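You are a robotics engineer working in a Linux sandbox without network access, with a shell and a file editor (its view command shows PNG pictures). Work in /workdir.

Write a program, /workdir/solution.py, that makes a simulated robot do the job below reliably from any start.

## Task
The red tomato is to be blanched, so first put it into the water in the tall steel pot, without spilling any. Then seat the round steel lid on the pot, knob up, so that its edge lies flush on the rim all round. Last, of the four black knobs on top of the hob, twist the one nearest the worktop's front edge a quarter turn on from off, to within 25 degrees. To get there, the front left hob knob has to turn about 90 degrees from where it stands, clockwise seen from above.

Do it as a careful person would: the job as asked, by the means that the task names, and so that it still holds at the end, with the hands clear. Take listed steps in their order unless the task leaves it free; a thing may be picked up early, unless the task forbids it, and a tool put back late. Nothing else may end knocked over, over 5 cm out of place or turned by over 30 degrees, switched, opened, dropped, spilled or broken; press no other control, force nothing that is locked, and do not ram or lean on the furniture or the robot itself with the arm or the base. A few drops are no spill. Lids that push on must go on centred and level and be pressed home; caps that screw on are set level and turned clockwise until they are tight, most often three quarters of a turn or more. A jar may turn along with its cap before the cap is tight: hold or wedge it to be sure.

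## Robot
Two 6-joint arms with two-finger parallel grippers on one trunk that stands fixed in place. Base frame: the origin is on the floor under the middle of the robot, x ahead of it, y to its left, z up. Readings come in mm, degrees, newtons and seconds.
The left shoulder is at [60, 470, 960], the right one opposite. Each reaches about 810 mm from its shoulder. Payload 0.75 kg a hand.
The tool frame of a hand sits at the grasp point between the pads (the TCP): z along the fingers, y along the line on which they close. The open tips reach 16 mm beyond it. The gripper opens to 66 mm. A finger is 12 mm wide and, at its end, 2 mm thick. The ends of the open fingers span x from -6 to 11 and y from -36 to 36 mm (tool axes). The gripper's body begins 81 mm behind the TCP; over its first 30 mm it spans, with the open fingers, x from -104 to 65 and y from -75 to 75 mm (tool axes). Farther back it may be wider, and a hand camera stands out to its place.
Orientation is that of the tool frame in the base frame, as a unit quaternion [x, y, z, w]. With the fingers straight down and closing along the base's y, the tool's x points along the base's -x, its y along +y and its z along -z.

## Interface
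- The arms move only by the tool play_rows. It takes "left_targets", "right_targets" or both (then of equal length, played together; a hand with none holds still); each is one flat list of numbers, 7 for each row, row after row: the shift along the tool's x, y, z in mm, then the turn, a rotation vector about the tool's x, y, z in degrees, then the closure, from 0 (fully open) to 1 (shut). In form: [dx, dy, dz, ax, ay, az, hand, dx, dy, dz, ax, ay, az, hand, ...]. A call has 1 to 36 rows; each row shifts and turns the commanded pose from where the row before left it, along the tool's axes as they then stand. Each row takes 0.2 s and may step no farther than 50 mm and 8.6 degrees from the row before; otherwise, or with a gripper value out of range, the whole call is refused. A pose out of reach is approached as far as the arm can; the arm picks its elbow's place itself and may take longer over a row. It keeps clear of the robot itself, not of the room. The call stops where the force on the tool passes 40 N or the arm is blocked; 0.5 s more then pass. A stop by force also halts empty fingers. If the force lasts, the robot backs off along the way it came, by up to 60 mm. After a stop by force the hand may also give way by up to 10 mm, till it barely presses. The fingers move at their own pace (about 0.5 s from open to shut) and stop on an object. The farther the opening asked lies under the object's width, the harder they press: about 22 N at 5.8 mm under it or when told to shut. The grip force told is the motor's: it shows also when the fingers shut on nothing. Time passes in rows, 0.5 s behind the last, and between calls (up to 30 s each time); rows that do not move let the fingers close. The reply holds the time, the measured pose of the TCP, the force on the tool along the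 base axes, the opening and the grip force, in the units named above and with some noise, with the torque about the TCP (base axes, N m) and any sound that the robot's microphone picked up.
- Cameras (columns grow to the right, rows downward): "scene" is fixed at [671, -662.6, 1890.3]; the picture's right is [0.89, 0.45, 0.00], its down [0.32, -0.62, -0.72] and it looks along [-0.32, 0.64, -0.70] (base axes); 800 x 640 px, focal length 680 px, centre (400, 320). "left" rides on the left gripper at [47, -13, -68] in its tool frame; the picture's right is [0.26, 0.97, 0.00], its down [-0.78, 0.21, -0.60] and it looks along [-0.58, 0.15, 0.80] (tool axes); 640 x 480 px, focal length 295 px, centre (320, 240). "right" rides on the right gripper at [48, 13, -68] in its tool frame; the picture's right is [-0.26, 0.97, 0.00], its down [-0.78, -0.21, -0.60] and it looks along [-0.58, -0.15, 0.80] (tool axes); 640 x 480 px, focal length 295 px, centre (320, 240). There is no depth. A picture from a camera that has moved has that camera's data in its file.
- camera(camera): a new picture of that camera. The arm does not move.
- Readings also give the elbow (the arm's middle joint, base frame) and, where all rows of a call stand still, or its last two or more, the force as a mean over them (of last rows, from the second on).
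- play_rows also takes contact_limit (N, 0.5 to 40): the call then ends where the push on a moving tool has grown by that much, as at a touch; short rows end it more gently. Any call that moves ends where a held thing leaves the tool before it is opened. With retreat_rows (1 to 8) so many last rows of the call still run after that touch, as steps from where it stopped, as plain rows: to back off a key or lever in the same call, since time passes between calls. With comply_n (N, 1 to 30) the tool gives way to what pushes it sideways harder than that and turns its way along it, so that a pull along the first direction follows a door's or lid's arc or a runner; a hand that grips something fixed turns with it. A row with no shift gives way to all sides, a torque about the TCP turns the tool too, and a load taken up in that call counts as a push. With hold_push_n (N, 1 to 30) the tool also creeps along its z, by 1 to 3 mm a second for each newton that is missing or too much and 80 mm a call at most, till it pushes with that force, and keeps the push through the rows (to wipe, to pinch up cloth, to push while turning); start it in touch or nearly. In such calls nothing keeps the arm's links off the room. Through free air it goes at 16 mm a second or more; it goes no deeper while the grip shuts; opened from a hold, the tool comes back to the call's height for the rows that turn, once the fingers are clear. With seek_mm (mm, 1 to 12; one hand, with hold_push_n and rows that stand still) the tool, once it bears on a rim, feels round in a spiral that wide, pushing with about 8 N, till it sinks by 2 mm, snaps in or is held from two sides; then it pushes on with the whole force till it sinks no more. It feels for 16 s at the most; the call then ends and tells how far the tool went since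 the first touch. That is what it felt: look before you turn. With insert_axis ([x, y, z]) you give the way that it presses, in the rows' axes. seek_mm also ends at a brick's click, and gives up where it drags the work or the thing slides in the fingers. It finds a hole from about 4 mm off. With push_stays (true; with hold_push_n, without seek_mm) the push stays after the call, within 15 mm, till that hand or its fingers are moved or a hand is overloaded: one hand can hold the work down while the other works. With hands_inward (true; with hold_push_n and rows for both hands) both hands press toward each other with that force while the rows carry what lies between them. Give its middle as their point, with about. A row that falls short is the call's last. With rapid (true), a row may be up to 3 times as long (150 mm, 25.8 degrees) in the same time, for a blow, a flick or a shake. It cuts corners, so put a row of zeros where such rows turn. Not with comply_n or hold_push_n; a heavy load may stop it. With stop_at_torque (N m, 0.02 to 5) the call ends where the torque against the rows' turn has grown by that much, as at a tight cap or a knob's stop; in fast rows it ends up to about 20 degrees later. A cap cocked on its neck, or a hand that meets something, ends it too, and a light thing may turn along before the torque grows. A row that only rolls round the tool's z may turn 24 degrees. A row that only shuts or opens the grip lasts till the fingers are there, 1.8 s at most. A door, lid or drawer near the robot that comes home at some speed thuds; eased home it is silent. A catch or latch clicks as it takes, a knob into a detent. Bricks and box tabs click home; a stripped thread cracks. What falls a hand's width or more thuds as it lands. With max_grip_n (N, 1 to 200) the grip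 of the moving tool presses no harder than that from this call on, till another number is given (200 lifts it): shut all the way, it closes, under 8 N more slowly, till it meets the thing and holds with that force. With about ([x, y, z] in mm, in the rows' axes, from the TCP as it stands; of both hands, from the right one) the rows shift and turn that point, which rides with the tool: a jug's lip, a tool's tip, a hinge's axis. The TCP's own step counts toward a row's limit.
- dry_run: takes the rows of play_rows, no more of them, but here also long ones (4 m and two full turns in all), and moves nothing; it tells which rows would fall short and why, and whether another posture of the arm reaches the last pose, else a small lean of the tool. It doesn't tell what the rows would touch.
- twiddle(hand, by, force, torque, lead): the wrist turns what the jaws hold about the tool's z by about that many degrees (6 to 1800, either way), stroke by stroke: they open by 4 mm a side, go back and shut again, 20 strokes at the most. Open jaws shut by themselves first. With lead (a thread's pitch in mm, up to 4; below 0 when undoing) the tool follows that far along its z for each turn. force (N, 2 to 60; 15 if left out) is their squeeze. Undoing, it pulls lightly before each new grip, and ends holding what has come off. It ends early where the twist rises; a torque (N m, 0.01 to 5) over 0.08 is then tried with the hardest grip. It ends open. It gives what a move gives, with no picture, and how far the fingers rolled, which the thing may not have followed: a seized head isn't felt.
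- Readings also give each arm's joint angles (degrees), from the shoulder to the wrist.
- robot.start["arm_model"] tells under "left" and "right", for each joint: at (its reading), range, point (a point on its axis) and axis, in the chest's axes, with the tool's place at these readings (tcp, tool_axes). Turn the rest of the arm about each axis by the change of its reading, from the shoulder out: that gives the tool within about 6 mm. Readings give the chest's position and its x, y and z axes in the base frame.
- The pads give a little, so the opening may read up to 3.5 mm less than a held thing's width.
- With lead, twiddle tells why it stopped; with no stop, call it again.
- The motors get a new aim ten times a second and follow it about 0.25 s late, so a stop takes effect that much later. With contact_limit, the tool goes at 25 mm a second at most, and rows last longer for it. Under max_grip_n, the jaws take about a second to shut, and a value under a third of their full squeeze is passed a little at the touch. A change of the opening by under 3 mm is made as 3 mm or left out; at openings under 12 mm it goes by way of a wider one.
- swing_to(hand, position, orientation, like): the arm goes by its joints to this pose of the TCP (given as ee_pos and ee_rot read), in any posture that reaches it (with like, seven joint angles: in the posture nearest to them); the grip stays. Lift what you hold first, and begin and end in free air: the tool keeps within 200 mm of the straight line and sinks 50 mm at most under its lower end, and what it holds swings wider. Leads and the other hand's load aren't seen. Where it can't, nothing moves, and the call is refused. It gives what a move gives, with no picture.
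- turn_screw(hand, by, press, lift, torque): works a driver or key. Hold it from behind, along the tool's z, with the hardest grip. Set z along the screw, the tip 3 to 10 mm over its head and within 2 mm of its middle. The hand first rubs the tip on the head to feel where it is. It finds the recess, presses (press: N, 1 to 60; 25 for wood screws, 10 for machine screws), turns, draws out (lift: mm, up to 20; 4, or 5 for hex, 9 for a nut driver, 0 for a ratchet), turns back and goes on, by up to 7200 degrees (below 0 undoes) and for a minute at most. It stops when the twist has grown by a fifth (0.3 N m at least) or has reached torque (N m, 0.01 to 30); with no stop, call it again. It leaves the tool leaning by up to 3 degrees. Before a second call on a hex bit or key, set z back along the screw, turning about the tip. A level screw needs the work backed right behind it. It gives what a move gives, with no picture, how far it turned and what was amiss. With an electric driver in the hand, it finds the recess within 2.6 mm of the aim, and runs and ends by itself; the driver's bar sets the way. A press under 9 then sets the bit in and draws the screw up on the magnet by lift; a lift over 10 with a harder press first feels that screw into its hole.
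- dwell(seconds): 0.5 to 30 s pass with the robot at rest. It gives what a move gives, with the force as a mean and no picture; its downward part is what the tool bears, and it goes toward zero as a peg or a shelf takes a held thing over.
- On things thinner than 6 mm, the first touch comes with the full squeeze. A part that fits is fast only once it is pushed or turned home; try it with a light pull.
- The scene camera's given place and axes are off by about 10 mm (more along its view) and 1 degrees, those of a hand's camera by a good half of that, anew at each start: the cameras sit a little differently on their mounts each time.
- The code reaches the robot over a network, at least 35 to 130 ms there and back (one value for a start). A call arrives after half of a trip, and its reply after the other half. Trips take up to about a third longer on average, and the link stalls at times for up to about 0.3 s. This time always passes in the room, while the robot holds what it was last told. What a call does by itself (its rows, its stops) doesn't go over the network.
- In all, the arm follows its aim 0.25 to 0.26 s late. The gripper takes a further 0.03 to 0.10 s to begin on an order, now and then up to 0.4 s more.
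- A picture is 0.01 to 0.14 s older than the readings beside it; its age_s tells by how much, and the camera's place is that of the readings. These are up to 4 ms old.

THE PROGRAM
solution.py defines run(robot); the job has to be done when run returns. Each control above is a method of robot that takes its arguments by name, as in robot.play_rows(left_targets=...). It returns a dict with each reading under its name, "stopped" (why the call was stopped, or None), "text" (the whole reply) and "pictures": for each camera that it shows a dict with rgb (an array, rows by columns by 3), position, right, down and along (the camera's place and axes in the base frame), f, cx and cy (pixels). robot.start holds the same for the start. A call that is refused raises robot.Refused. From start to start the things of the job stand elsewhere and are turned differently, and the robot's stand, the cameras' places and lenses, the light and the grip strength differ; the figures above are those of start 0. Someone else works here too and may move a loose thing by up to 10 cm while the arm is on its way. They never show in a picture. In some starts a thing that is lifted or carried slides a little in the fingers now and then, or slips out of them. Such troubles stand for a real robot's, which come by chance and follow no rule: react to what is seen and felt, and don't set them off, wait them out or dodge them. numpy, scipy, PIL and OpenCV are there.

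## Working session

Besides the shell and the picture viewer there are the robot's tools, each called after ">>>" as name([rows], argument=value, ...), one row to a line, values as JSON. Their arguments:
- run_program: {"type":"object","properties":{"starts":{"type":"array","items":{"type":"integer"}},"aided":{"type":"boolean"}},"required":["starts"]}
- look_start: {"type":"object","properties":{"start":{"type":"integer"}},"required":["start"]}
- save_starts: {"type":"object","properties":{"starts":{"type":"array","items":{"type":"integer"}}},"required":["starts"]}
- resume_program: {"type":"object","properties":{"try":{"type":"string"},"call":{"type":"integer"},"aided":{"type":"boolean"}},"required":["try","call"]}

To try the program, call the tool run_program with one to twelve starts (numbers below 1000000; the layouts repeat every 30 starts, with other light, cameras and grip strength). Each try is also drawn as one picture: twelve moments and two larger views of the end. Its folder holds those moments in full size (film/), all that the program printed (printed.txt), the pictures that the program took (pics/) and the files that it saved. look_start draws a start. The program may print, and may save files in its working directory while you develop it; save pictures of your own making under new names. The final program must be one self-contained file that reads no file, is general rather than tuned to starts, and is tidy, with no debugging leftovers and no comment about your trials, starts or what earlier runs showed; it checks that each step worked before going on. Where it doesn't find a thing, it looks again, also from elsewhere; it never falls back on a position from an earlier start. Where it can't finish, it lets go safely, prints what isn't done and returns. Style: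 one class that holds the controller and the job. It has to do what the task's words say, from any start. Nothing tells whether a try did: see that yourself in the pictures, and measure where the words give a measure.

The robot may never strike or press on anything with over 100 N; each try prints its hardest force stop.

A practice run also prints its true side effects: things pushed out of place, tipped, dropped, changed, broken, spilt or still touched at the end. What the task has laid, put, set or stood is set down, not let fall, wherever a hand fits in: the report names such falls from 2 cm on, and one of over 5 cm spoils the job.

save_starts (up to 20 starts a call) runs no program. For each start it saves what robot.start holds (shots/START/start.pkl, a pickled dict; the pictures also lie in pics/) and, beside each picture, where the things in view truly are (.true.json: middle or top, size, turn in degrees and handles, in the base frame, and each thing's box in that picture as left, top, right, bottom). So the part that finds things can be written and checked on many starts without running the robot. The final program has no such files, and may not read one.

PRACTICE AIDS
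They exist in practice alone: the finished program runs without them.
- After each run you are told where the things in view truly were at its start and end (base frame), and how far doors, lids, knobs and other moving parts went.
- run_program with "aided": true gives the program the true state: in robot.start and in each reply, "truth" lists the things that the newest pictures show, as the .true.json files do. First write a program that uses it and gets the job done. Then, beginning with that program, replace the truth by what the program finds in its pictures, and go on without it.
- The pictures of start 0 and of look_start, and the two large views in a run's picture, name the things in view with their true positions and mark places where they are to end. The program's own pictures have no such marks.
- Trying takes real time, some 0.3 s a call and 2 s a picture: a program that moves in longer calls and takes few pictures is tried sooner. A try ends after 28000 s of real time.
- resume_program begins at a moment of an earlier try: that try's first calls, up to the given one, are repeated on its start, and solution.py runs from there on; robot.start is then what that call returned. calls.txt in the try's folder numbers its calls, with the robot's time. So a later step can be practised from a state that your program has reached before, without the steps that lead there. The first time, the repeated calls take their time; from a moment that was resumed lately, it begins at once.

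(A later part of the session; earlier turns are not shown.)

View /workdir/dev/m0.png

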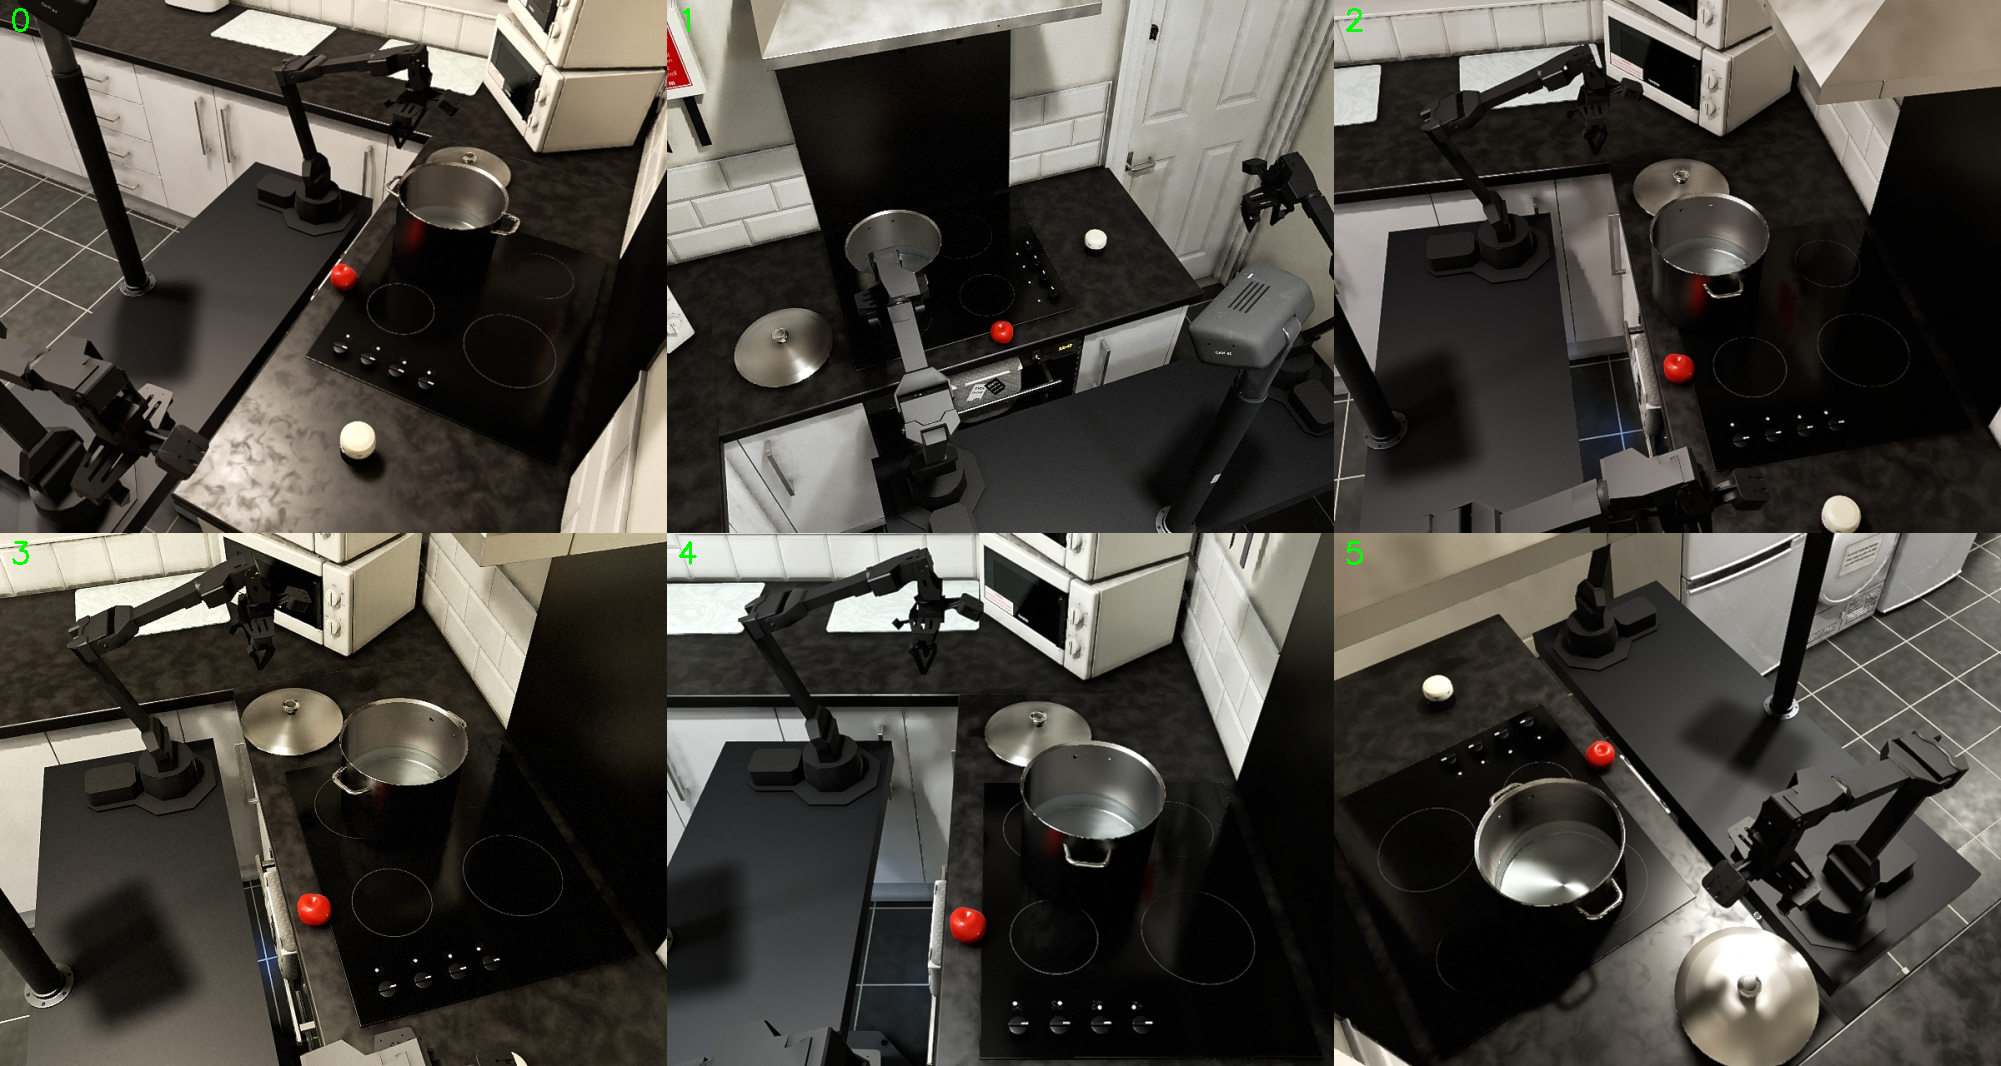

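View /workdir/dev/m1.png

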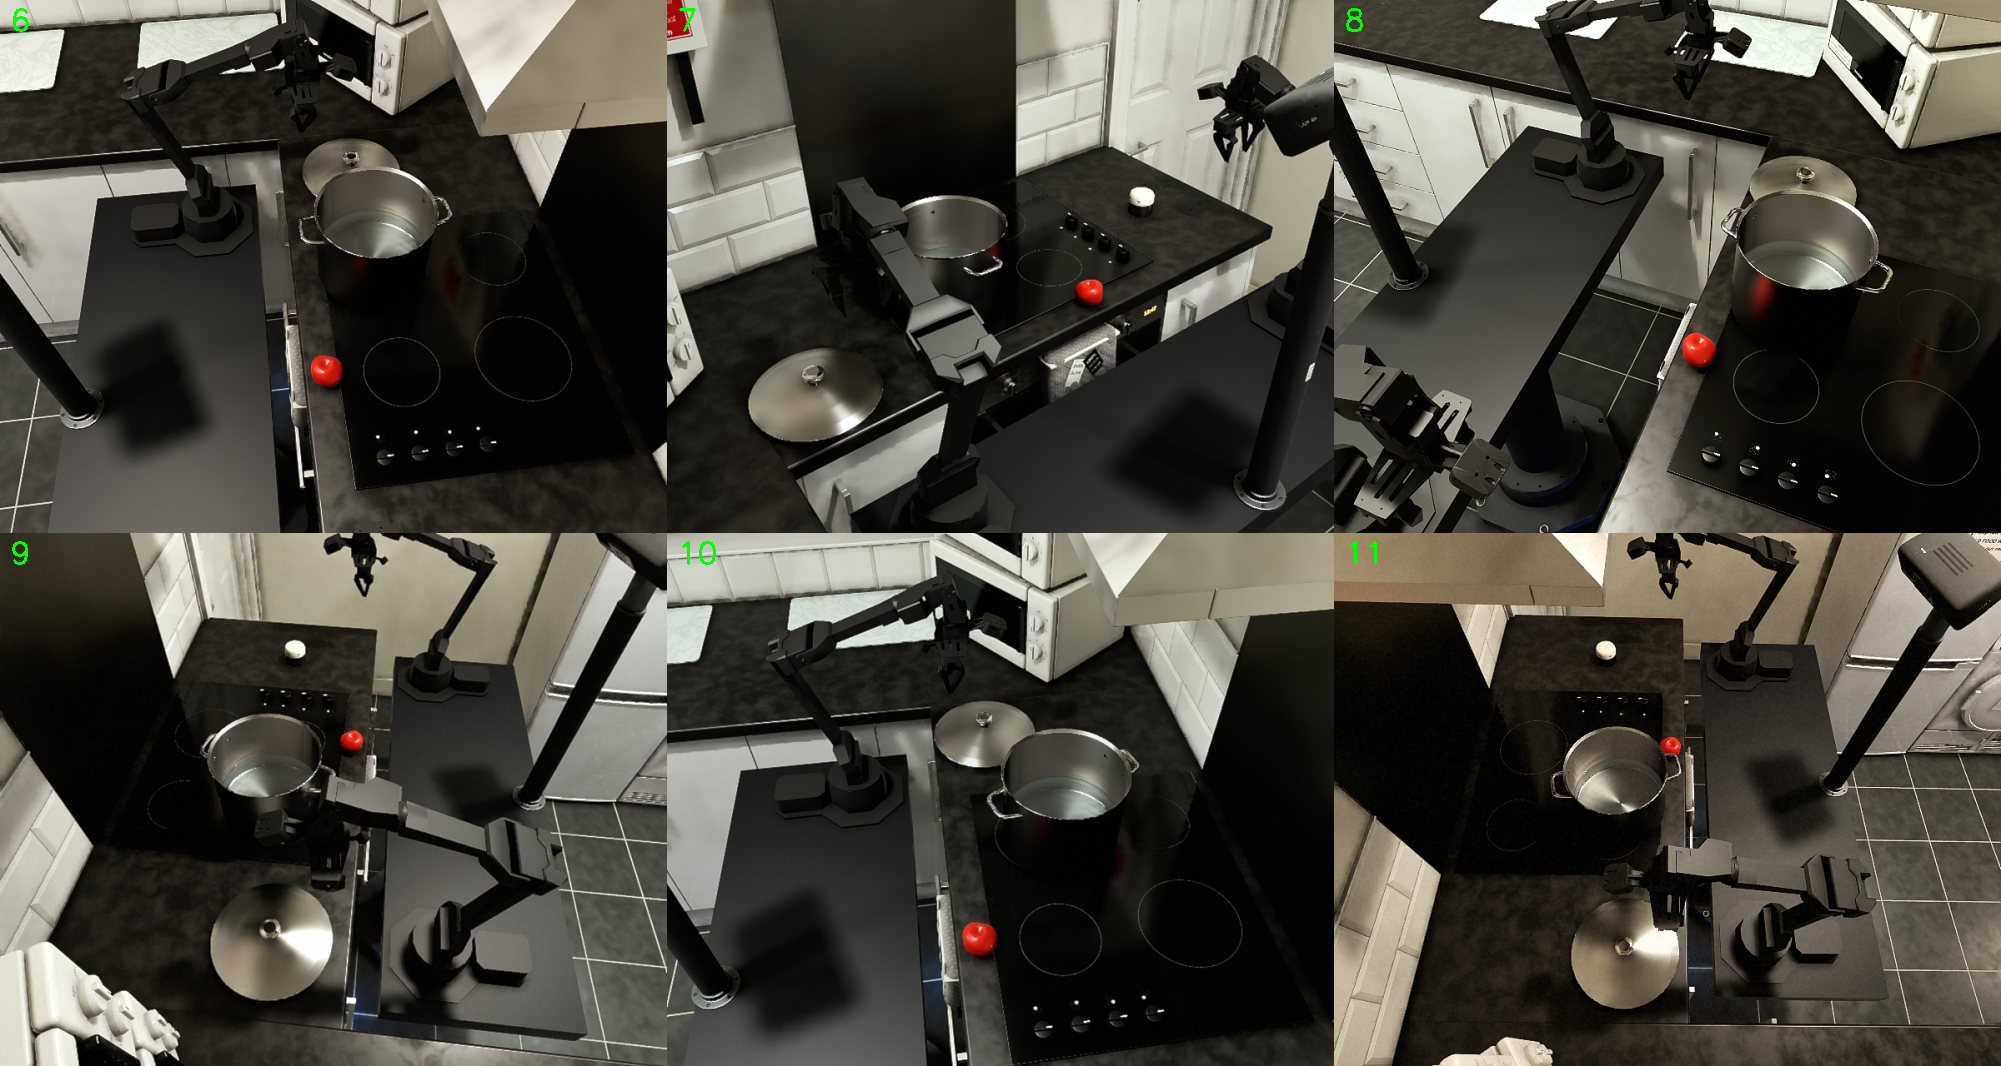

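View /workdir/dev/m2.png

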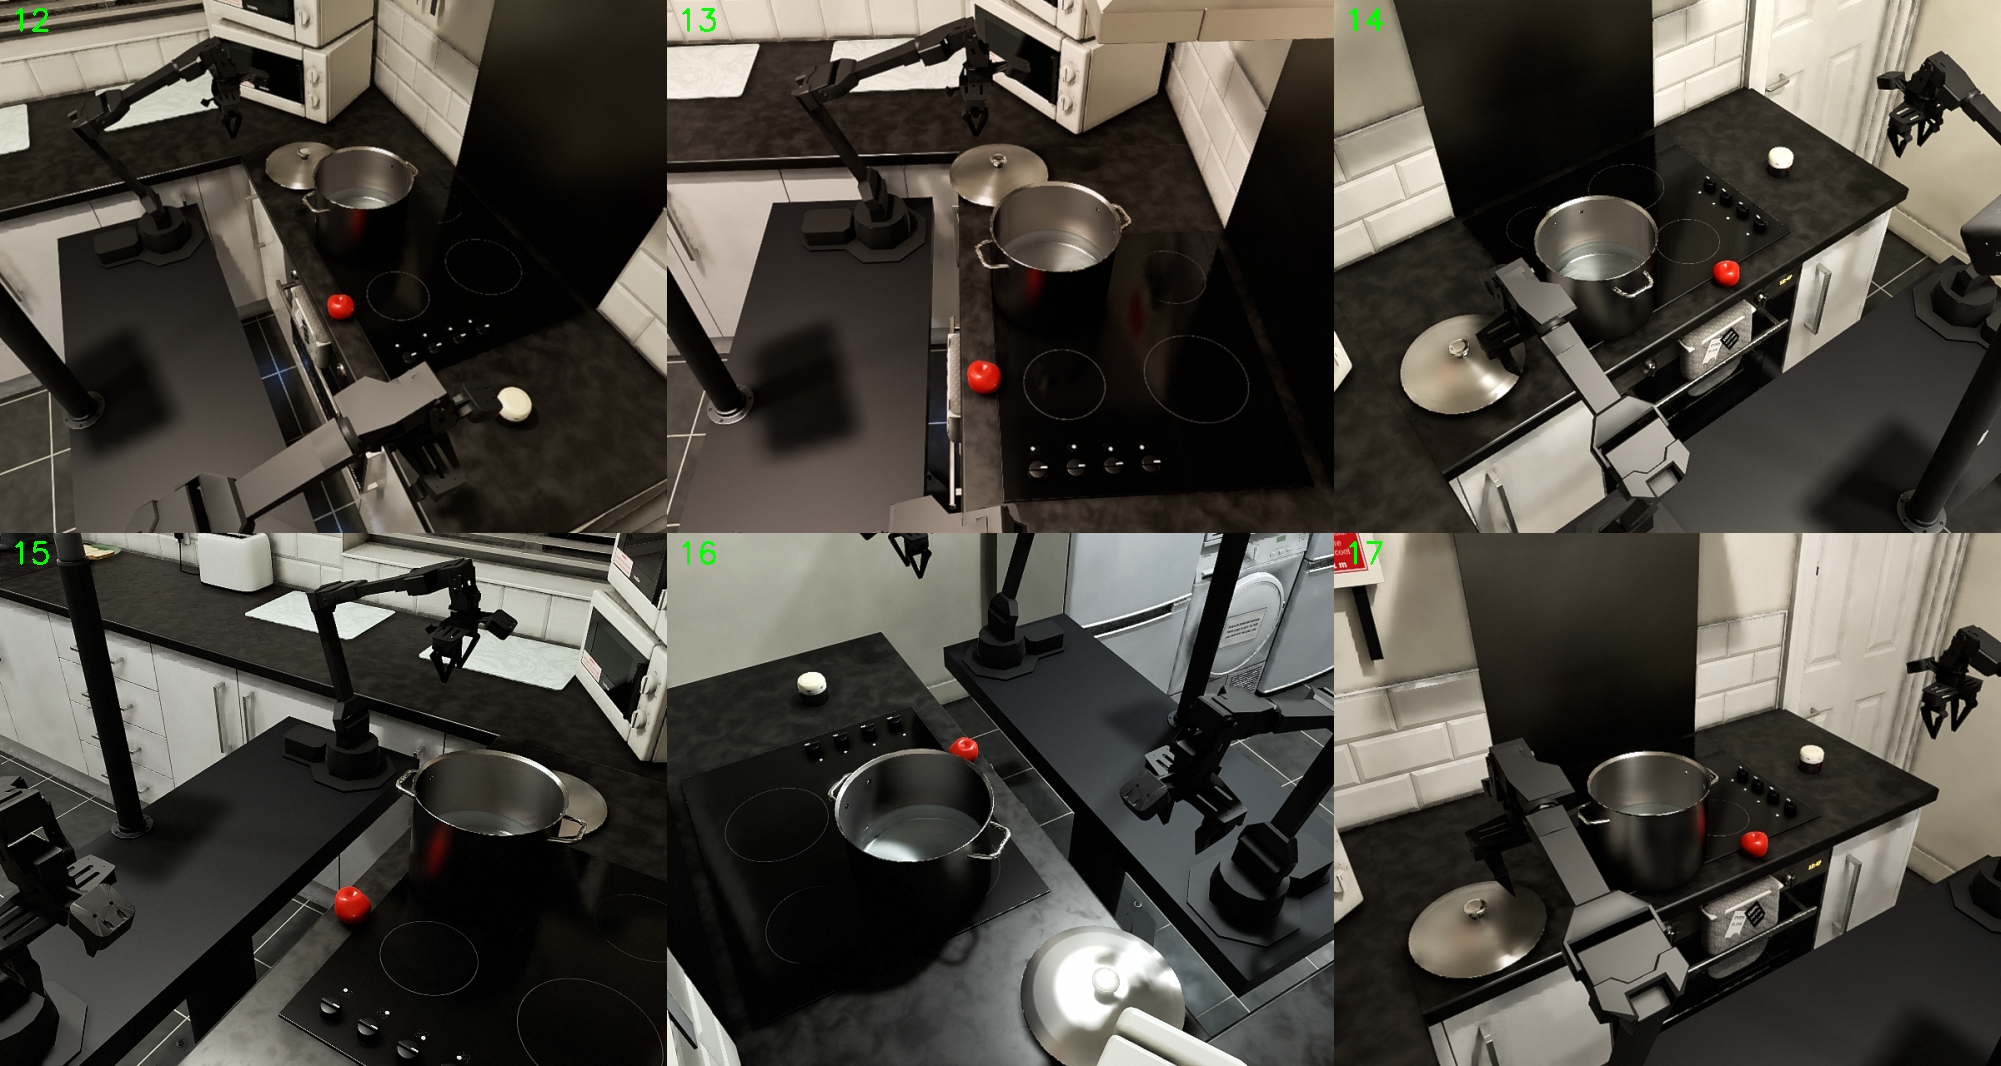

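```bash
cd /workdir; cat > dev/z.py <<'E'
import cv2,numpy as np,json
def crop(s,name,pad=10,H=400):
    im=cv2.imread(f'shots/{s}/pics/000_scene.png')
    t={x['name']:x for x in json.load(open(f'shots/{s}/pics/000_scene.true.json'))['things']}[name]
    l,tp,r,b=t['box']; cx,cy=(l+r)//2,(tp+b)//2; h=max(r-l,b-tp)//2+pad
    c=cv2.getRectSubPix(im,(2*h,2*h),(cx,cy))
    return cv2.resize(c,(H,H),interpolation=cv2.INTER_CUBIC)
r1=np.hstack([crop(7,'stock pot lid'),crop(17,'stock pot lid'),crop(15,'stock pot'),crop(5,'stock pot')])
r2=np.hstack([crop(15,'tomato'),crop(7,'tomato'),crop(15,'front left hob knob',25),crop(8,'front left hob knob',25)])
cv2.imwrite('dev/a.png',np.vstack([r1,r2]))
E
python3 dev/z.py
```

```text
(no output)
```

View /workdir/dev/a.png

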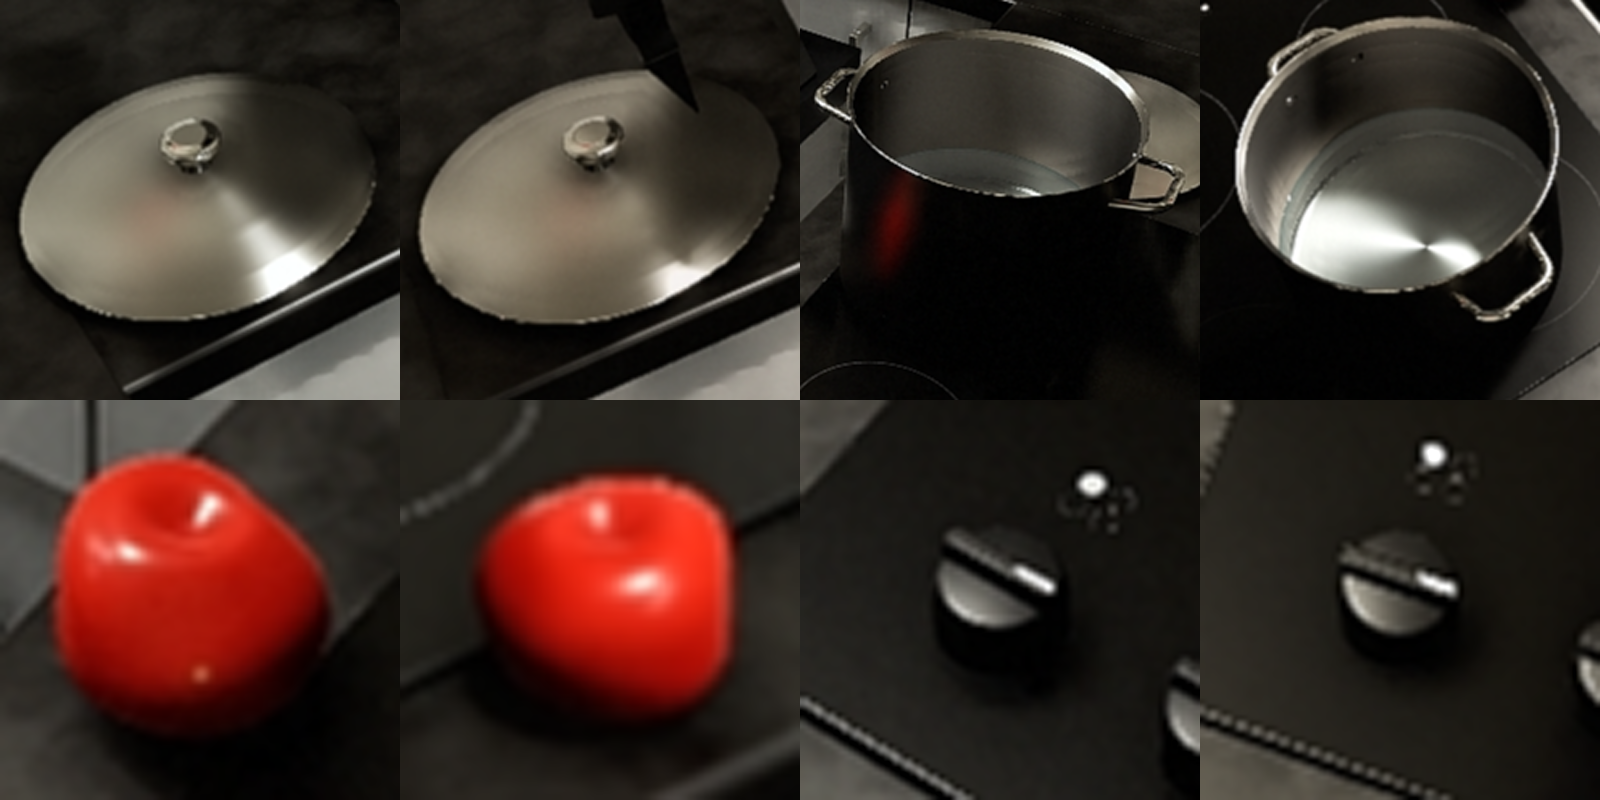

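```bash
cd /workdir; cat > dev/z.py <<'E'
import cv2,numpy as np,json
rows=[]
for cam in ('right','left'):
  for ss in ((2,3,4,5),(6,7,9,10)):
    rows.append(np.hstack([cv2.resize((255*(cv2.imread(f'shots/{s}/pics/000_{cam}.png')/255.)**0.6).astype(np.uint8),(480,360),interpolation=cv2.INTER_AREA) for s in ss]))
cv2.imwrite('dev/a.png',np.vstack(rows))
E
python3 dev/z.py
```

```text
(no output)
```

View /workdir/dev/a.png

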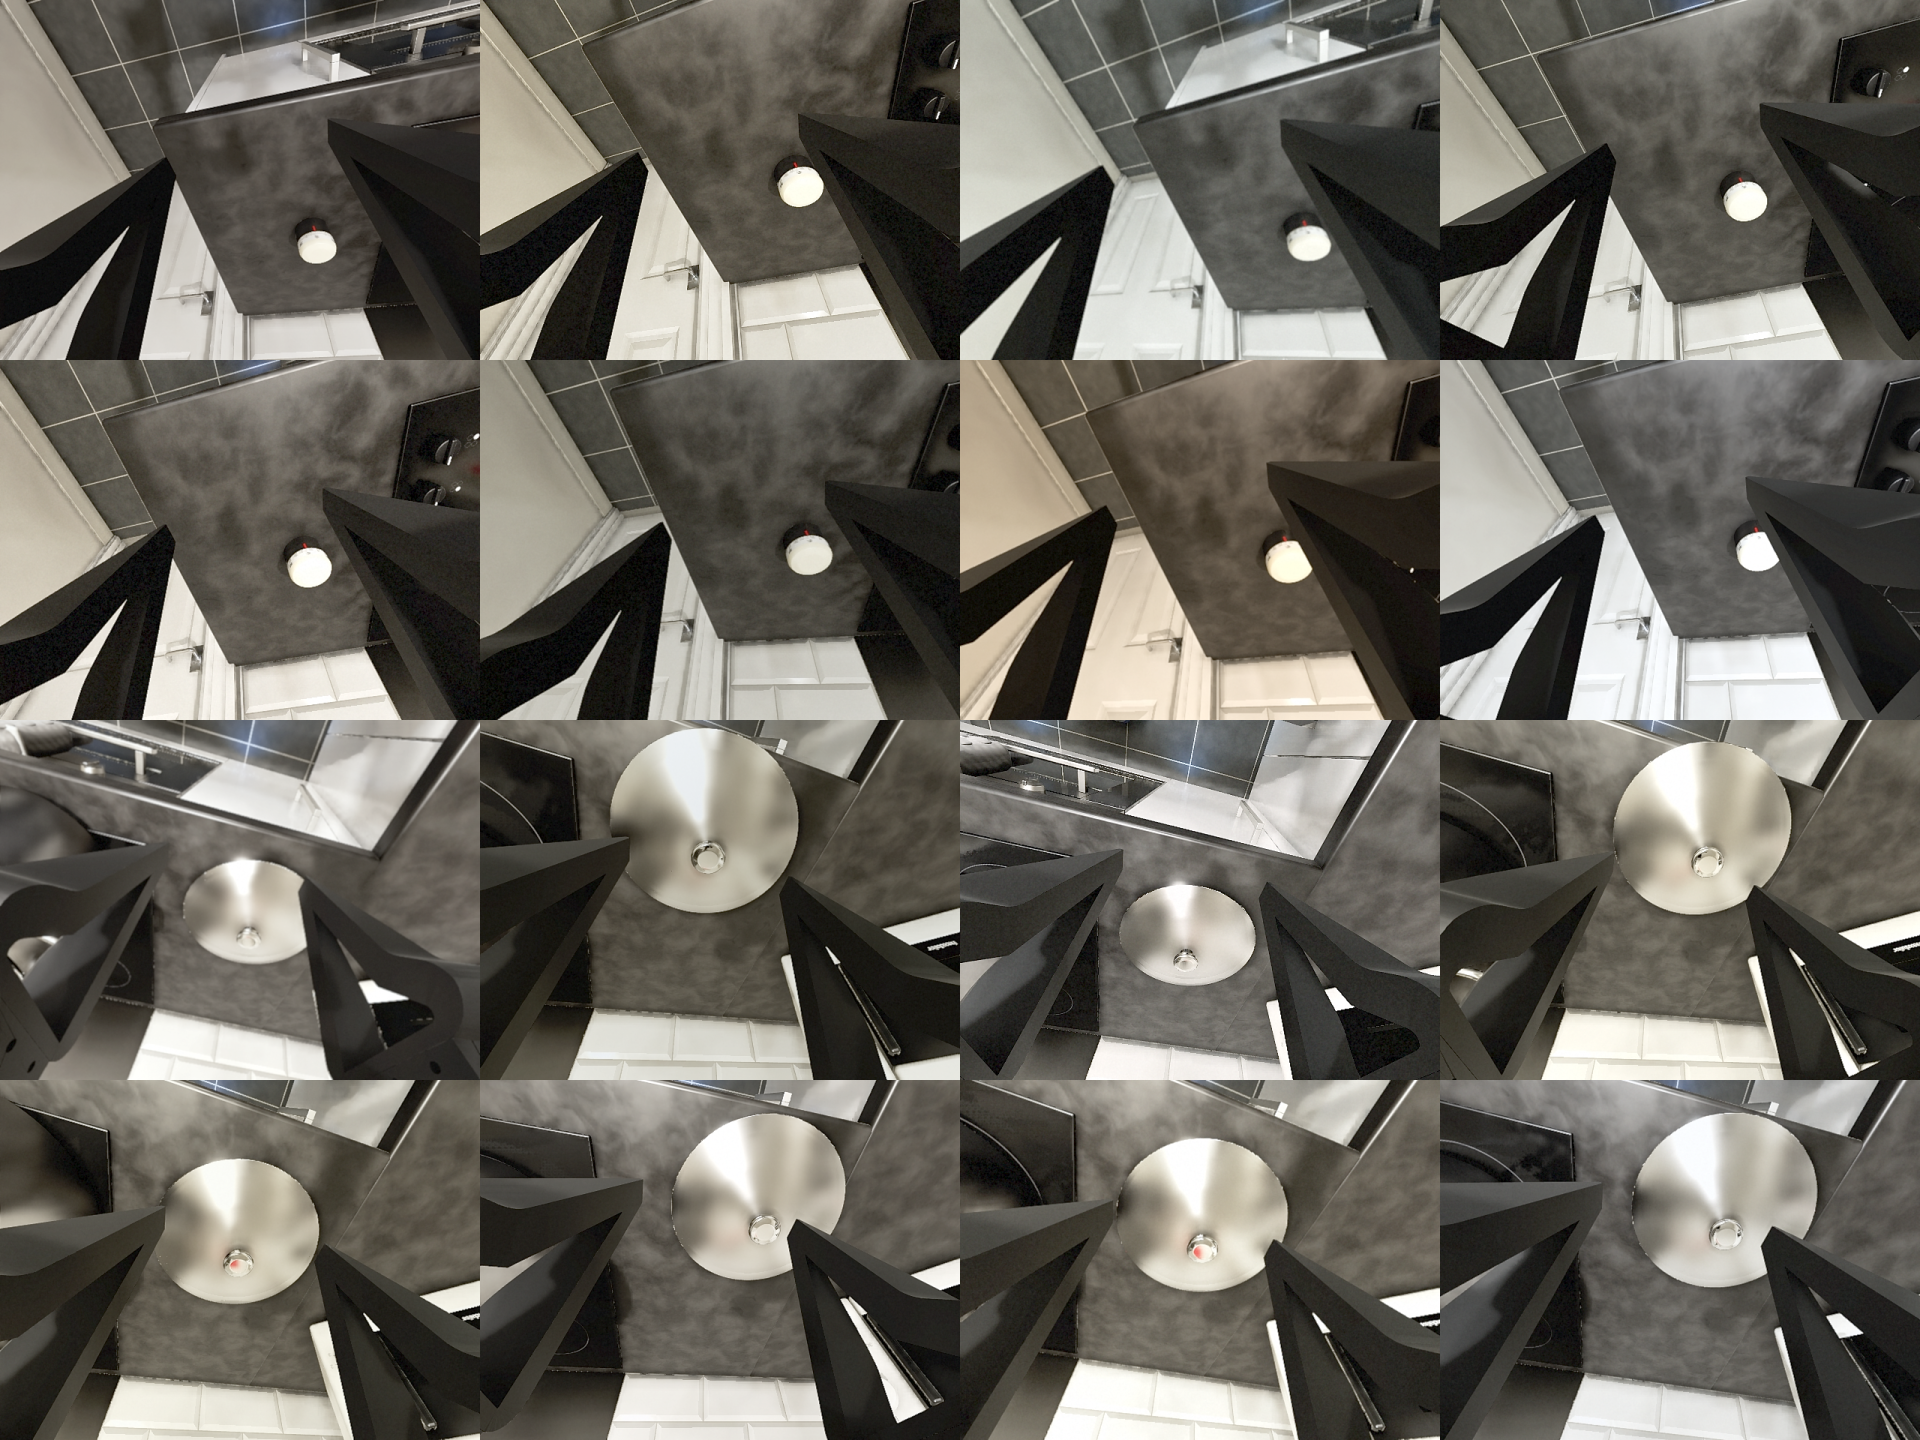

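```bash
cd /workdir; cat > dev/z.py <<'E'
import pickle,numpy as np
from scipy.spatial.transform import Rotation as Ro
np.set_printoptions(precision=3,suppress=True,linewidth=200)
for s in range(6):
    d=pickle.load(open(f'shots/{s}/start.pkl','rb'))
    for h in('left','right'):
        R=Ro.from_quat(d[h+'_ee_rot']).as_matrix(); p=np.array(d[h+'_ee_pos']); c=d['pictures'][h]
        print(s,h,R.T@(c['position']-p),R.T@c['right'],R.T@c['along'])
    m=d['arm_model']['left']; print(m['at'],m['point'],m['tcp'])
E
python3 dev/z.py
```

```text
0 left [ 47.871 -12.8   -67.709] [ 0.257  0.966 -0.   ] [-0.577  0.154  0.802]
0 right [ 48.231  12.639 -67.487] [-0.255  0.967 -0.001] [-0.578 -0.152  0.802]
[0.04, -19.3, 0.0, 90.8, 0.04, 108.79, 0.04] [[60.0, 470.0, -48.0], [60.0, 470.0, 0.0], [60.0, 470.0, 0.0], [17.1, 470.0, 302.8], [206.7, 469.9, 366.3], [301.6, 469.8, 398.0], [301.0, 469.8, 293.3]] [300.6, 469.7, 198.3]
1 left [ 47.569 -12.77  -67.747] [0.256 0.967 0.001] [-0.577  0.152  0.802]
1 right [ 47.431  12.241 -67.592] [-0.256  0.967  0.001] [-0.577 -0.154  0.802]
[0.09, -19.25, 0.0, 90.83, -0.08, 108.92, 0.13] [[60.0, 470.0, -48.1], [60.0, 470.0, 0.0], [60.0, 470.0, 0.0], [17.3, 470.1, 302.9], [207.1, 469.8, 366.0], [302.0, 469.6, 397.6], [301.0, 469.8, 292.9]] [300.3, 469.9, 197.9]
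2 left [ 47.608 -12.736 -67.89 ] [0.256 0.967 0.   ] [-0.574  0.152  0.805]
2 right [ 47.929  12.005 -67.414] [-0.257  0.966  0.002] [-0.575 -0.154  0.803]
[-0.13, -19.26, 0.0, 90.87, 0.08, 108.85, -0.17] [[60.0, 470.0, -48.0], [60.0, 470.0, 0.0], [60.0, 470.0, 0.0], [17.3, 469.9, 302.9], [207.0, 470.3, 365.9], [301.9, 470.6, 397.5], [301.1, 470.4, 292.7]] [300.4, 470.3, 197.8]
3 left [ 47.469 -12.77  -67.748] [0.255 0.967 0.   ] [-0.577  0.152  0.802]
3 right [ 46.945  12.794 -67.613] [-0.257  0.966  0.001] [-0.576 -0.154  0.803]
[0.1, -19.22, 0.0, 90.78, -0.08, 108.89, 0.12] [[60.0, 470.0, -48.1], [60.0, 470.0, 0.0], [60.0, 470.0, 0.0], [17.5, 470.1, 302.9], [207.2, 469.7, 366.2], [302.1, 469.6, 397.8], [301.2, 469.7, 293.1]] [300.6, 469.8, 198.1]
4 left [ 47.646 -13.1   -68.121] [ 0.256  0.967 -0.   ] [-0.577  0.153  0.802]
4 right [ 47.584  12.067 -67.768] [-0.256  0.967  0.   ] [-0.577 -0.153  0.802]
[-0.14, -19.18, 0.0, 90.81, -0.01, 108.91, -0.23] [[60.0, 470.0, -48.0], [60.0, 470.0, 0.0], [60.0, 470.0, 0.0], [17.7, 469.9, 302.9], [207.5, 470.4, 366.0], [302.4, 470.6, 397.5], [301.4, 470.6, 292.7]] [300.6, 470.6, 197.7]
5 left [ 47.943 -12.464 -67.744] [0.255 0.967 0.002] [-0.578  0.151  0.802]
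5 right [ 48.034  13.069 -67.739] [-0.257  0.966 -0.   ] [-0.578 -0.154  0.801]
[0.13, -19.25, 0.0, 90.79, -0.08, 108.93, 0.08] [[60.0, 470.0, -48.1], [60.0, 470.0, 0.0], [60.0, 470.0, 0.0], [17.3, 470.1, 302.9], [207.0, 469.7, 366.2], [301.9, 469.4, 397.8], [301.0, 469.6, 293.1]] [300.3, 469.7, 198.1]
```

```bash
cd /workdir; cat > dev/base.py <<'E'
import pickle
import numpy as np
import cv2
from scipy.spatial.transform import Rotation as Rot
np.set_printoptions(precision=2,suppress=True,linewidth=200)
SH={'left':np.array([60.,470,960]),'right':np.array([60.,-470,960])}
def tool(az,tilt,roll=0):
    """az: heading of lean (deg), tilt from straight down, roll about tool z"""
    down=np.array([[-1.,0,0],[0,1,0],[0,0,-1]])
    return Rot.from_euler('z',az,degrees=True).as_matrix()@Rot.from_euler('y',-tilt,degrees=True).as_matrix()@down@Rot.from_euler('z',roll,degrees=True).as_matrix()
def azim(h,p):
    d=np.asarray(p)[:2]-SH[h][:2]; return np.degrees(np.arctan2(d[1],d[0]))
class X:
    def __init__(s,robot):
        s.r=robot; s.last=robot.start; s.log=[]; s.cmd={}; s.grip={'left':0,'right':0}
        for h in SH: s.cmd[h]=s.pose(h)
        s.truth={}
        s.note('start',robot.start)
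    def note(s,tag,rep):
        s.last={**s.last,**rep}
        for t in rep.get('truth') or []:
            if isinstance(t,dict): s.truth[t['name']]=t
        s.log.append((tag,rep))
        return rep
    def pose(s,h):
        return np.array(s.last[h+'_ee_pos'],float),Rot.from_quat(s.last[h+'_ee_rot']).as_matrix()
    def rows(s,p0,R0,p1,R1,g,step=40,turn=8):
        rv=Rot.from_matrix(R0.T@R1).as_rotvec()
        n=max(1,int(np.ceil(max(np.linalg.norm(p1-p0)/step,np.degrees(np.linalg.norm(rv))/turn))))
        out=[];R=R0
        for i in range(n):
            out.append([*(R.T@(p1-p0)/n),*np.degrees(rv/n),g]); R=R@Rot.from_rotvec(rv/n).as_matrix()
        return out
    def go(s,h,p,R=None,g=None,step=40,turn=8,tag='',frm='cmd',still=0,**kw):
        p0,R0=s.cmd[h] if frm=='cmd' else s.pose(h)
        p=np.array(p,float); R=R0 if R is None else R
        if g is not None: s.grip[h]=g
        rows=s.rows(p0,R0,p,R,s.grip[h],step,turn)+[[0]*6+[s.grip[h]]]*still
        for i in range(0,len(rows),36):
            rep=s.note(tag,s.r.play_rows(**{h+'_targets':[float(v) for r in rows[i:i+36] for v in r]},**kw))
            if rep['stopped']: break
        s.cmd[h]=(p,R)
        q,Q=s.pose(h)
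        print(tag,h,'t',rep['clock'],'cmd',p,'err',q-p,'rot err',np.degrees(Rot.from_matrix(Q@R.T).as_rotvec()),'F',rep[h+'_wrist_force'],'open',rep[h+'_opening'],rep[h+'_grasp_force'],'q',rep[h+'_joint angles'],rep['stopped'],list(rep.get('pictures') or {}))
        return rep
    def cam(s,c,tag=''):
        rep=s.note('cam '+tag,s.r.camera(camera=c)); return rep['pictures'][c]
    def save(s):
        pickle.dump(s.log,open('log.pkl','wb'))
E
cat > dev/e1.py <<'E'
def run(robot):
    x=X(robot)
    print(robot.start.get('truth'))
    T=x.truth
    pot=np.array(T['stock pot']['centre']);lid=np.array(T['stock pot lid']['centre']);tom=np.array(T['tomato']['centre']);kn=np.array(T['front left hob knob']['centre'])
    h='left'
    p,R=x.pose(h)
    rep=x.go(h,p+[0,0,30],tag='up'); print(rep['text'])
    for i in range(2): x.go(h,p+[0,0,30],tag='still')
    x.go(h,p+[0,0,0],tag='down')
    for i in range(3): x.go(h,p+[2*i+2,0,0],tag='small')
    print(robot.dry_run(left_targets=[-600,0,0,0,0,0,0])['text'])
    a=azim(h,lid)
    for z,tl in((1130,0),(1050,0),(1050,45),(1020,60)):
        x.go(h,[lid[0],lid[1],z],tool(a,tl),tag='lid'); x.cam(h,'lid')
    x.go(h,[lid[0]-50,lid[1],1200],tool(a,20),tag='up')
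    a=azim(h,pot); u=np.array([np.cos(np.radians(a)),np.sin(np.radians(a)),0])
    for back,z,tl in((150,1260,20),(50,1260,45)):
        x.go(h,np.array([pot[0],pot[1],z])-back*u,tool(a,tl),tag='pot'); x.cam(h,'pot'); x.cam('scene')
    h='right'
    a=azim(h,kn)
    for z in (1100,1020,980):
        x.go(h,[kn[0],kn[1],z],tool(0,0),tag='knob'); x.cam(h,'knob')
    x.go(h,[kn[0],kn[1],1080],tool(0,0),tag='knob')
    a=azim(h,tom)
    for z in (1080,1020):
        x.go(h,[tom[0],tom[1],z],tool(a,10),tag='tom'); x.cam(h,'tom')
    x.cam('scene')
    x.save()
E
cat dev/base.py dev/e1.py > solution.py
```

```text
(no output)
```

>>> run_program(starts=[3], aided=true)

```text
start 3: the program ran to its end; ended at 24 s after 35 calls; force stops 0; side effects: none; picture: runs/003_start3/film.png
truly, at the start (base frame, mm): tomato middle [294.0, -39.0, 955.0], turned -91.0 degrees; stock pot middle [524.0, 176.0, 1032.0], turned 24.0 degrees; stock pot lid middle [368.0, 498.0, 960.0], turned -2.0 degrees; front left hob knob middle [375.0, -218.0, 945.0], turned to 0.0 degrees (shut 0.0, open 165.0); dial middle [500.0, -400.0, 978.0], turned to 0.0 degrees (shut 0.0, open 355.0); kitchen timer middle [500.0, -400.0, 947.0], turned -90.0 degrees; lower microwave power dial middle [530.0, 730.0, 1110.0], turned to 180.0 degrees (shut 0.0, open 180.0); back left hob knob middle [437.0, -218.0, 945.0], turned to 0.0 degrees (shut 0.0, open 165.0); lower microwave timer dial middle [530.0, 730.0, 1028.0], turned to 0.0 degrees (shut 0.0, open 300.0); back right hob knob middle [499.0, -218.0, 945.0], turned to 0.0 degrees (shut 0.0, open 165.0); front right hob knob middle [561.0, -218.0, 945.0], turned to 0.0 degrees (shut 0.0, open 165.0); oven function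 dial middle [260.0, 197.0, 836.0], turned to 0.0 degrees (shut 0.0, open 180.0)
truly, at the end (base frame, mm): tomato middle [294.0, -39.0, 955.0], turned -91.0 degrees; stock pot middle [524.0, 176.0, 1032.0], turned 24.0 degrees; stock pot lid middle [368.0, 498.0, 960.0], turned -2.0 degrees; front left hob knob middle [375.0, -218.0, 945.0], turned to 0.0 degrees (shut 0.0, open 165.0); oven temperature dial middle [260.0, -128.0, 836.0], turned to 0.0 degrees (shut 0.0, open 240.0); oven glove middle [239.0, 25.0, 767.0], turned -90.0 degrees; back left hob knob middle [437.0, -218.0, 945.0], turned to 0.0 degrees (shut 0.0, open 165.0); back right hob knob middle [499.0, -218.0, 945.0], turned to 0.0 degrees (shut 0.0, open 165.0); front right hob knob middle [561.0, -218.0, 945.0], turned to 0.0 degrees (shut 0.0, open 165.0); dial middle [500.0, -400.0, 978.0], turned to 0.0 degrees (shut 0.0, open 355.0)
truly, parts that move: front left hob knob turns from 0 (shut) to 165 (open) degrees: 0 at the start, 0 to 0 on the way, 0 at the end; dial turns from 0 (shut) to 355 (open) degrees: 0 at the start, 0 to 0 on the way, 0 at the end; lower microwave power dial turns from 0 (shut) to 180 (open) degrees: 180 at the start, 180 to 180 on the way, 180 at the end; back left hob knob turns from 0 (shut) to 165 (open) degrees: 0 at the start, 0 to 0 on the way, 0 at the end; lower microwave timer dial turns from 0 (shut) to 300 (open) degrees: 0 at the start, 0 to 0 on the way, 0 at the end; back right hob knob turns from 0 (shut) to 165 (open) degrees: 0 at the start, 0 to 0 on the way, 0 at the end; front right hob knob turns from 0 (shut) to 165 (open) degrees: 0 at the start, 0 to 0 on the way, 0 at the end; oven function dial turns from 0 (shut) to 180 (open)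 degrees: 0 at the start, 0 to 0 on the way, 0 at the end
0.3, 0.0, 108.9, -0.1] None []
left hand would fall short: row 1 (row 1: joint 5 at its end (1 is at the shoulder); short by 391.0 mm and 0.0 degrees; no clear posture reaches the last pose from here)
lid left t 6.4 cmd [ 368.  498. 1130.] err [-3.5 -1.5  0.4] rot err [-0.25  0.45 -0.15] F [-11.0, -0.4, -7.7] open 66.0 0.1 q [-5.1, -8.6, 0.0, 86.2, 0.2, 102.9, -0.1] None []
lid left t 7.4 cmd [ 368.  498. 1050.] err [ 2.3 -1.2 -1.6] rot err [-0.26  0.68 -0.15] F [10.4, 0.2, 5.7] open 66.0 0.0 q [-5.0, -8.5, 0.0, 101.8, 0.2, 87.5, -0.1] None []
lid left t 9.3 cmd [ 368.  498. 1050.] err [ 0.6 -0.6 -1.3] rot err [-0.33  0.79  0.02] F [9.3, 1.8, 4.7] open 66.0 0.1 q [-5.2, -35.5, 0.0, 134.5, 0.4, 36.9, -0.2] None []
lid left t 10.3 cmd [ 368.  498. 1020.] err [ 0.4 -1.3 -0.6] rot err [-0.39  0.95 -0.23] F [10.5, 0.0, 2.2] open 66.0 0.0 q [-5.2, -38.7, 0.0, 150.0, 1.9, 9.7, -1.8] None []
up left t 11.9 cmd [ 318.  498. 1200.] err [-4.2 -1.9  0.8] rot err [ 0.2  -0.63  0.42] F [-6.1, 0.7, -10.2] open 66.0 0.1 q [-5.8, -27.1, 0.0, 90.7, 0.0, 95.9, -0.3] None []
pot left t 13.9 cmd [ 397.29  256.28 1260.  ] err [ 1.81  0.42 -2.1 ] rot err [ 0.33 -0.33  0.61] F [-13.1, 9.3, -21.1] open 66.0 0.0 q [32.5, 9.4, 0.0, 39.0, -0.8, 111.6, 0.2] None []
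pot left t 15.5 cmd [ 481.76  202.76 1260.  ] err [  7.04  -2.86 -14.4 ] rot err [1.42 1.6  0.07] F [17.2, -11.6, 17.4] open 66.0 0.0 q [32.3, 9.6, 0.0, 51.3, -0.2, 76.2, -0.2] None []
knob right t 17.6 cmd [ 375. -218. 1100.] err [-1.9 -2.  -2. ] rot err [-0.57  0.46 -0.23] F [-10.8, -8.8, -6.9] open 66.0 0.0 q [38.7, 9.3, 0.0, 70.8, -0.2, 100.6, 38.9] None []
knob right t 18.6 cmd [ 375. -218. 1020.] err [-1.1  0.6 -1.7] rot err [-0.8   0.57 -0.34] F [7.4, 5.2, 5.3] open 66.0 0.0 q [38.9, 9.3, 0.0, 86.1, -0.2, 85.6, 39.2] None []
knob right t 19.5 cmd [ 375. -218.  980.] err [-0.7 -1.7  6.5] rot err [-0.23 -0.23 -0.34] F [-0.4, 1.5, 5.9] open 66.0 0.0 q [38.7, 9.4, 0.0, 92.1, -0.2, 78.5, 38.9] None []
knob right t 20.7 cmd [ 375. -218. 1080.] err [  0.1  -1.3 -10.3] rot err [-1.03  1.03 -0.34] F [-2.7, -2.4, -7.2] open 66.0 0.0 q [38.6, 9.7, 0.0, 75.9, -0.2, 96.0, 38.9] None []
tom right t 22.8 cmd [ 294.  -39. 1080.] err [ 0.3 -5.2 -5.8] rot err [-1.21 -0.04 -0.55] F [-8.7, -16.2, -7.0] open 66.0 0.1 q [61.4, 20.2, 0.0, 60.1, -0.6, 90.9, 0.2] None []
tom right t 23.9 cmd [ 294.  -39. 1020.] err [ 0.8 -0.7 -6.2] rot err [-0.92 -0.16  0.02] F [3.6, 6.3, 4.8] open 66.0 0.1 q [61.6, 20.0, 0.0, 72.0, -0.6, 78.9, 0.1] None []
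```

```bash
cd /workdir; ls runs/003_start3 runs/003_start3/pics; head -c 6000 runs/003_start3/printed.txt | tail -n +2 | head -32 | cut -c1-260; cat > dev/sheet.py <<'E'
import cv2,numpy as np,sys,glob
def sheet(files,out='dev/a.png',cols=4,w=480,gamma=0.7):
    ims=[]
    for f in files:
        im=cv2.imread(f) if isinstance(f,str) else f
        im=(255*(im/255.)**gamma).astype(np.uint8)
        im=cv2.resize(im,(w,w*3//4),interpolation=cv2.INTER_AREA)
        if isinstance(f,str): cv2.putText(im,f.split('/')[-1][:-4],(5,18),0,0.6,(0,255,0),1)
        ims.append(im)
    while len(ims)%cols: ims.append(ims[0]*0)
    cv2.imwrite(out,np.vstack([np.hstack(ims[i:i+cols]) for i in range(0,len(ims),cols)]))
if __name__=='__main__':
    sheet(sys.argv[3:],cols=int(sys.argv[1]),w=int(sys.argv[2]))
E
python3 dev/sheet.py 4 480 $(ls runs/003_start3/pics/*t.png | grep -v 000_)
```

```text
runs/003_start3:
calls.txt
film
film.png
log.pkl
pics
printed.txt
solution.py

runs/003_start3/pics:
000_left.json
000_left.png
000_right.json
000_right.png
000_scene.json
000_scene.png
011_left.json
011_left.png
013_left.json
013_left.png
015_left.json
015_left.png
017_left.json
017_left.png
021_left.json
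021_left.png
022_scene.json
022_scene.png
024_left.json
024_left.png
025_scene.json
025_scene.png
027_right.json
027_right.png
029_right.json
029_right.png
031_right.json
031_right.png
035_right.json
035_right.png
037_right.json
037_right.png
038_scene.json
038_scene.png
up left t 0.8 cmd [ 300.7  470.  1188.1] err [-2.7  0.  -2.3] rot err [-0.11 -0.    0.  ] F [-9.0, -0.7, -11.8] open 66.0 0.1 q [0.0, -17.8, 0.0, 83.8, 0.0, 114.3, 0.1] None []
clock: 0.8
left_ee_pos: [298.0, 470.0, 1185.8]
left_ee_rot: [-0.001, 1.0, 0.0, -0.004]
left_wrist_force: [-9.0, -0.7, -11.8]
left_torque: [0.07, -0.37, 0.07]
left_opening: 66.0
left_grasp_force: 0.1
left_joint angles: [0.0, -17.8, 0.0, 83.8, 0.0, 114.3, 0.1]
left_elbow: [24.9, 469.9, 1263.9]
right_ee_pos: [300.6, -470.3, 1158.7]
right_ee_rot: [-0.001, 1.0, 0.0, -0.002]
right_wrist_force: [0.0, -0.7, -3.2]
right_torque: [0.09, -0.29, 0.06]
right_opening: 66.0
right_grasp_force: 0.0
right_joint angles: [0.0, -19.3, 0.0, 90.7, 0.0, 108.9, -0.2]
right_elbow: [17.1, -470.0, 1263.1]
left joints allow a turn about the tool's z of: [170.0, -170.0]
chest position: [-0.1, -0.1, 960.2]
chest axes: [[1.0, 0.0, 0.0], [0.0, 1.0, 0.0], [0.0, 0.0, 1.0]]
still left t 1.5 cmd [ 300.7  470.  1188.1] err [-2.6  0.  -1.3] rot err [-0.11 -0.    0.  ] F [-8.8, -1.2, -11.5] open 66.0 0.1 q [0.0, -17.7, 0.0, 83.5, 0.0, 114.5, 0.1] None []
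still left t 2.3 cmd [ 300.7  470.  1188.1] err [-2.6  0.  -1.2] rot err [-0.11 -0.    0.  ] F [-8.1, -0.8, -11.1] open 66.0 0.1 q [0.0, -17.6, 0.0, 83.5, 0.0, 114.5, 0.1] None []
down left t 3.0 cmd [ 300.7  470.  1158.1] err [ 1.7  1.3 -0.8] rot err [-0.12  0.8   0.  ] F [10.3, -0.2, 10.1] open 66.0 0.1 q [-0.3, -18.4, 0.0, 90.2, 0.0, 109.5, -0.2] None []
small left t 3.8 cmd [ 302.7  470.  1158.1] err [-0.1  1.2 -1.8] rot err [-0.12  0.57  0.  ] F [3.1, 0.5, 2.9] open 66.0 0.2 q [-0.3, -18.6, 0.0, 90.6, 0.0, 109.0, -0.2] None []
small left t 4.6 cmd [ 304.7  470.  1158.1] err [-1.9  0.9 -1.7] rot err [-0.12  0.46  0.  ] F [-5.9, 1.0, -8.5] open 66.0 0.1 q [-0.2, -18.6, 0.0, 90.6, 0.0, 109.0, -0.2] None []
small left t 5.3 cmd [ 306.7  470.  1158.1] err [-3.2  0.4 -0.6] rot err [-0.12  0.11 -0.11] F [-7.8, 1.8, -7.8] open 66.0 0.1 q [-0.1, -18.6, 0.0, 90.3, 0.0, 108.9, -0.1] None []
left hand would fall short: row 1 (row 1: joint 5 at its end (1 is at the shoulder); short by 391.0 mm and 0.0 degrees; no clear posture reaches the last pose from here)
lid left t 6.4 cmd [ 368.  498. 1130.] err [-3.5 -1.5  0.4] rot err [-0.25  0.45 -0.15] F [-11.0, -0.4, -7.7] open 66.0 0.1 q [-5.1, -8.6, 0.0, 86.2, 0.2, 102.9, -0.1] None []
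lid left t 7.4 cmd [ 368.  498. 1050.] err [ 2.3 -1.2 -1.6] rot err [-0.26  0.68 -0.15] F [10.4, 0.2, 5.7] open 66.0 0.0 q [-5.0, -8.5, 0.0, 101.8, 0.2, 87.5, -0.1] None []
lid left t 9.3 cmd [ 368.  498. 1050.] err [ 0.6 -0.6 -1.3] rot err [-0.33  0.79  0.02] F [9.3, 1.8, 4.7] open 66.0 0.1 q [-5.2, -35.5, 0.0, 134.5, 0.4, 36.9, -0.2] None []
lid left t 10.3 cmd [ 368.  498. 1020.] err [ 0.4 -1.3 -0.6] rot err [-0.39  0.95 -0.23] F [10.5, 0.0, 2.2] open 66.0 0.0 q [-5.2, -38.7, 0.0, 150.0, 1.9, 9.7, -1.8] None []
```

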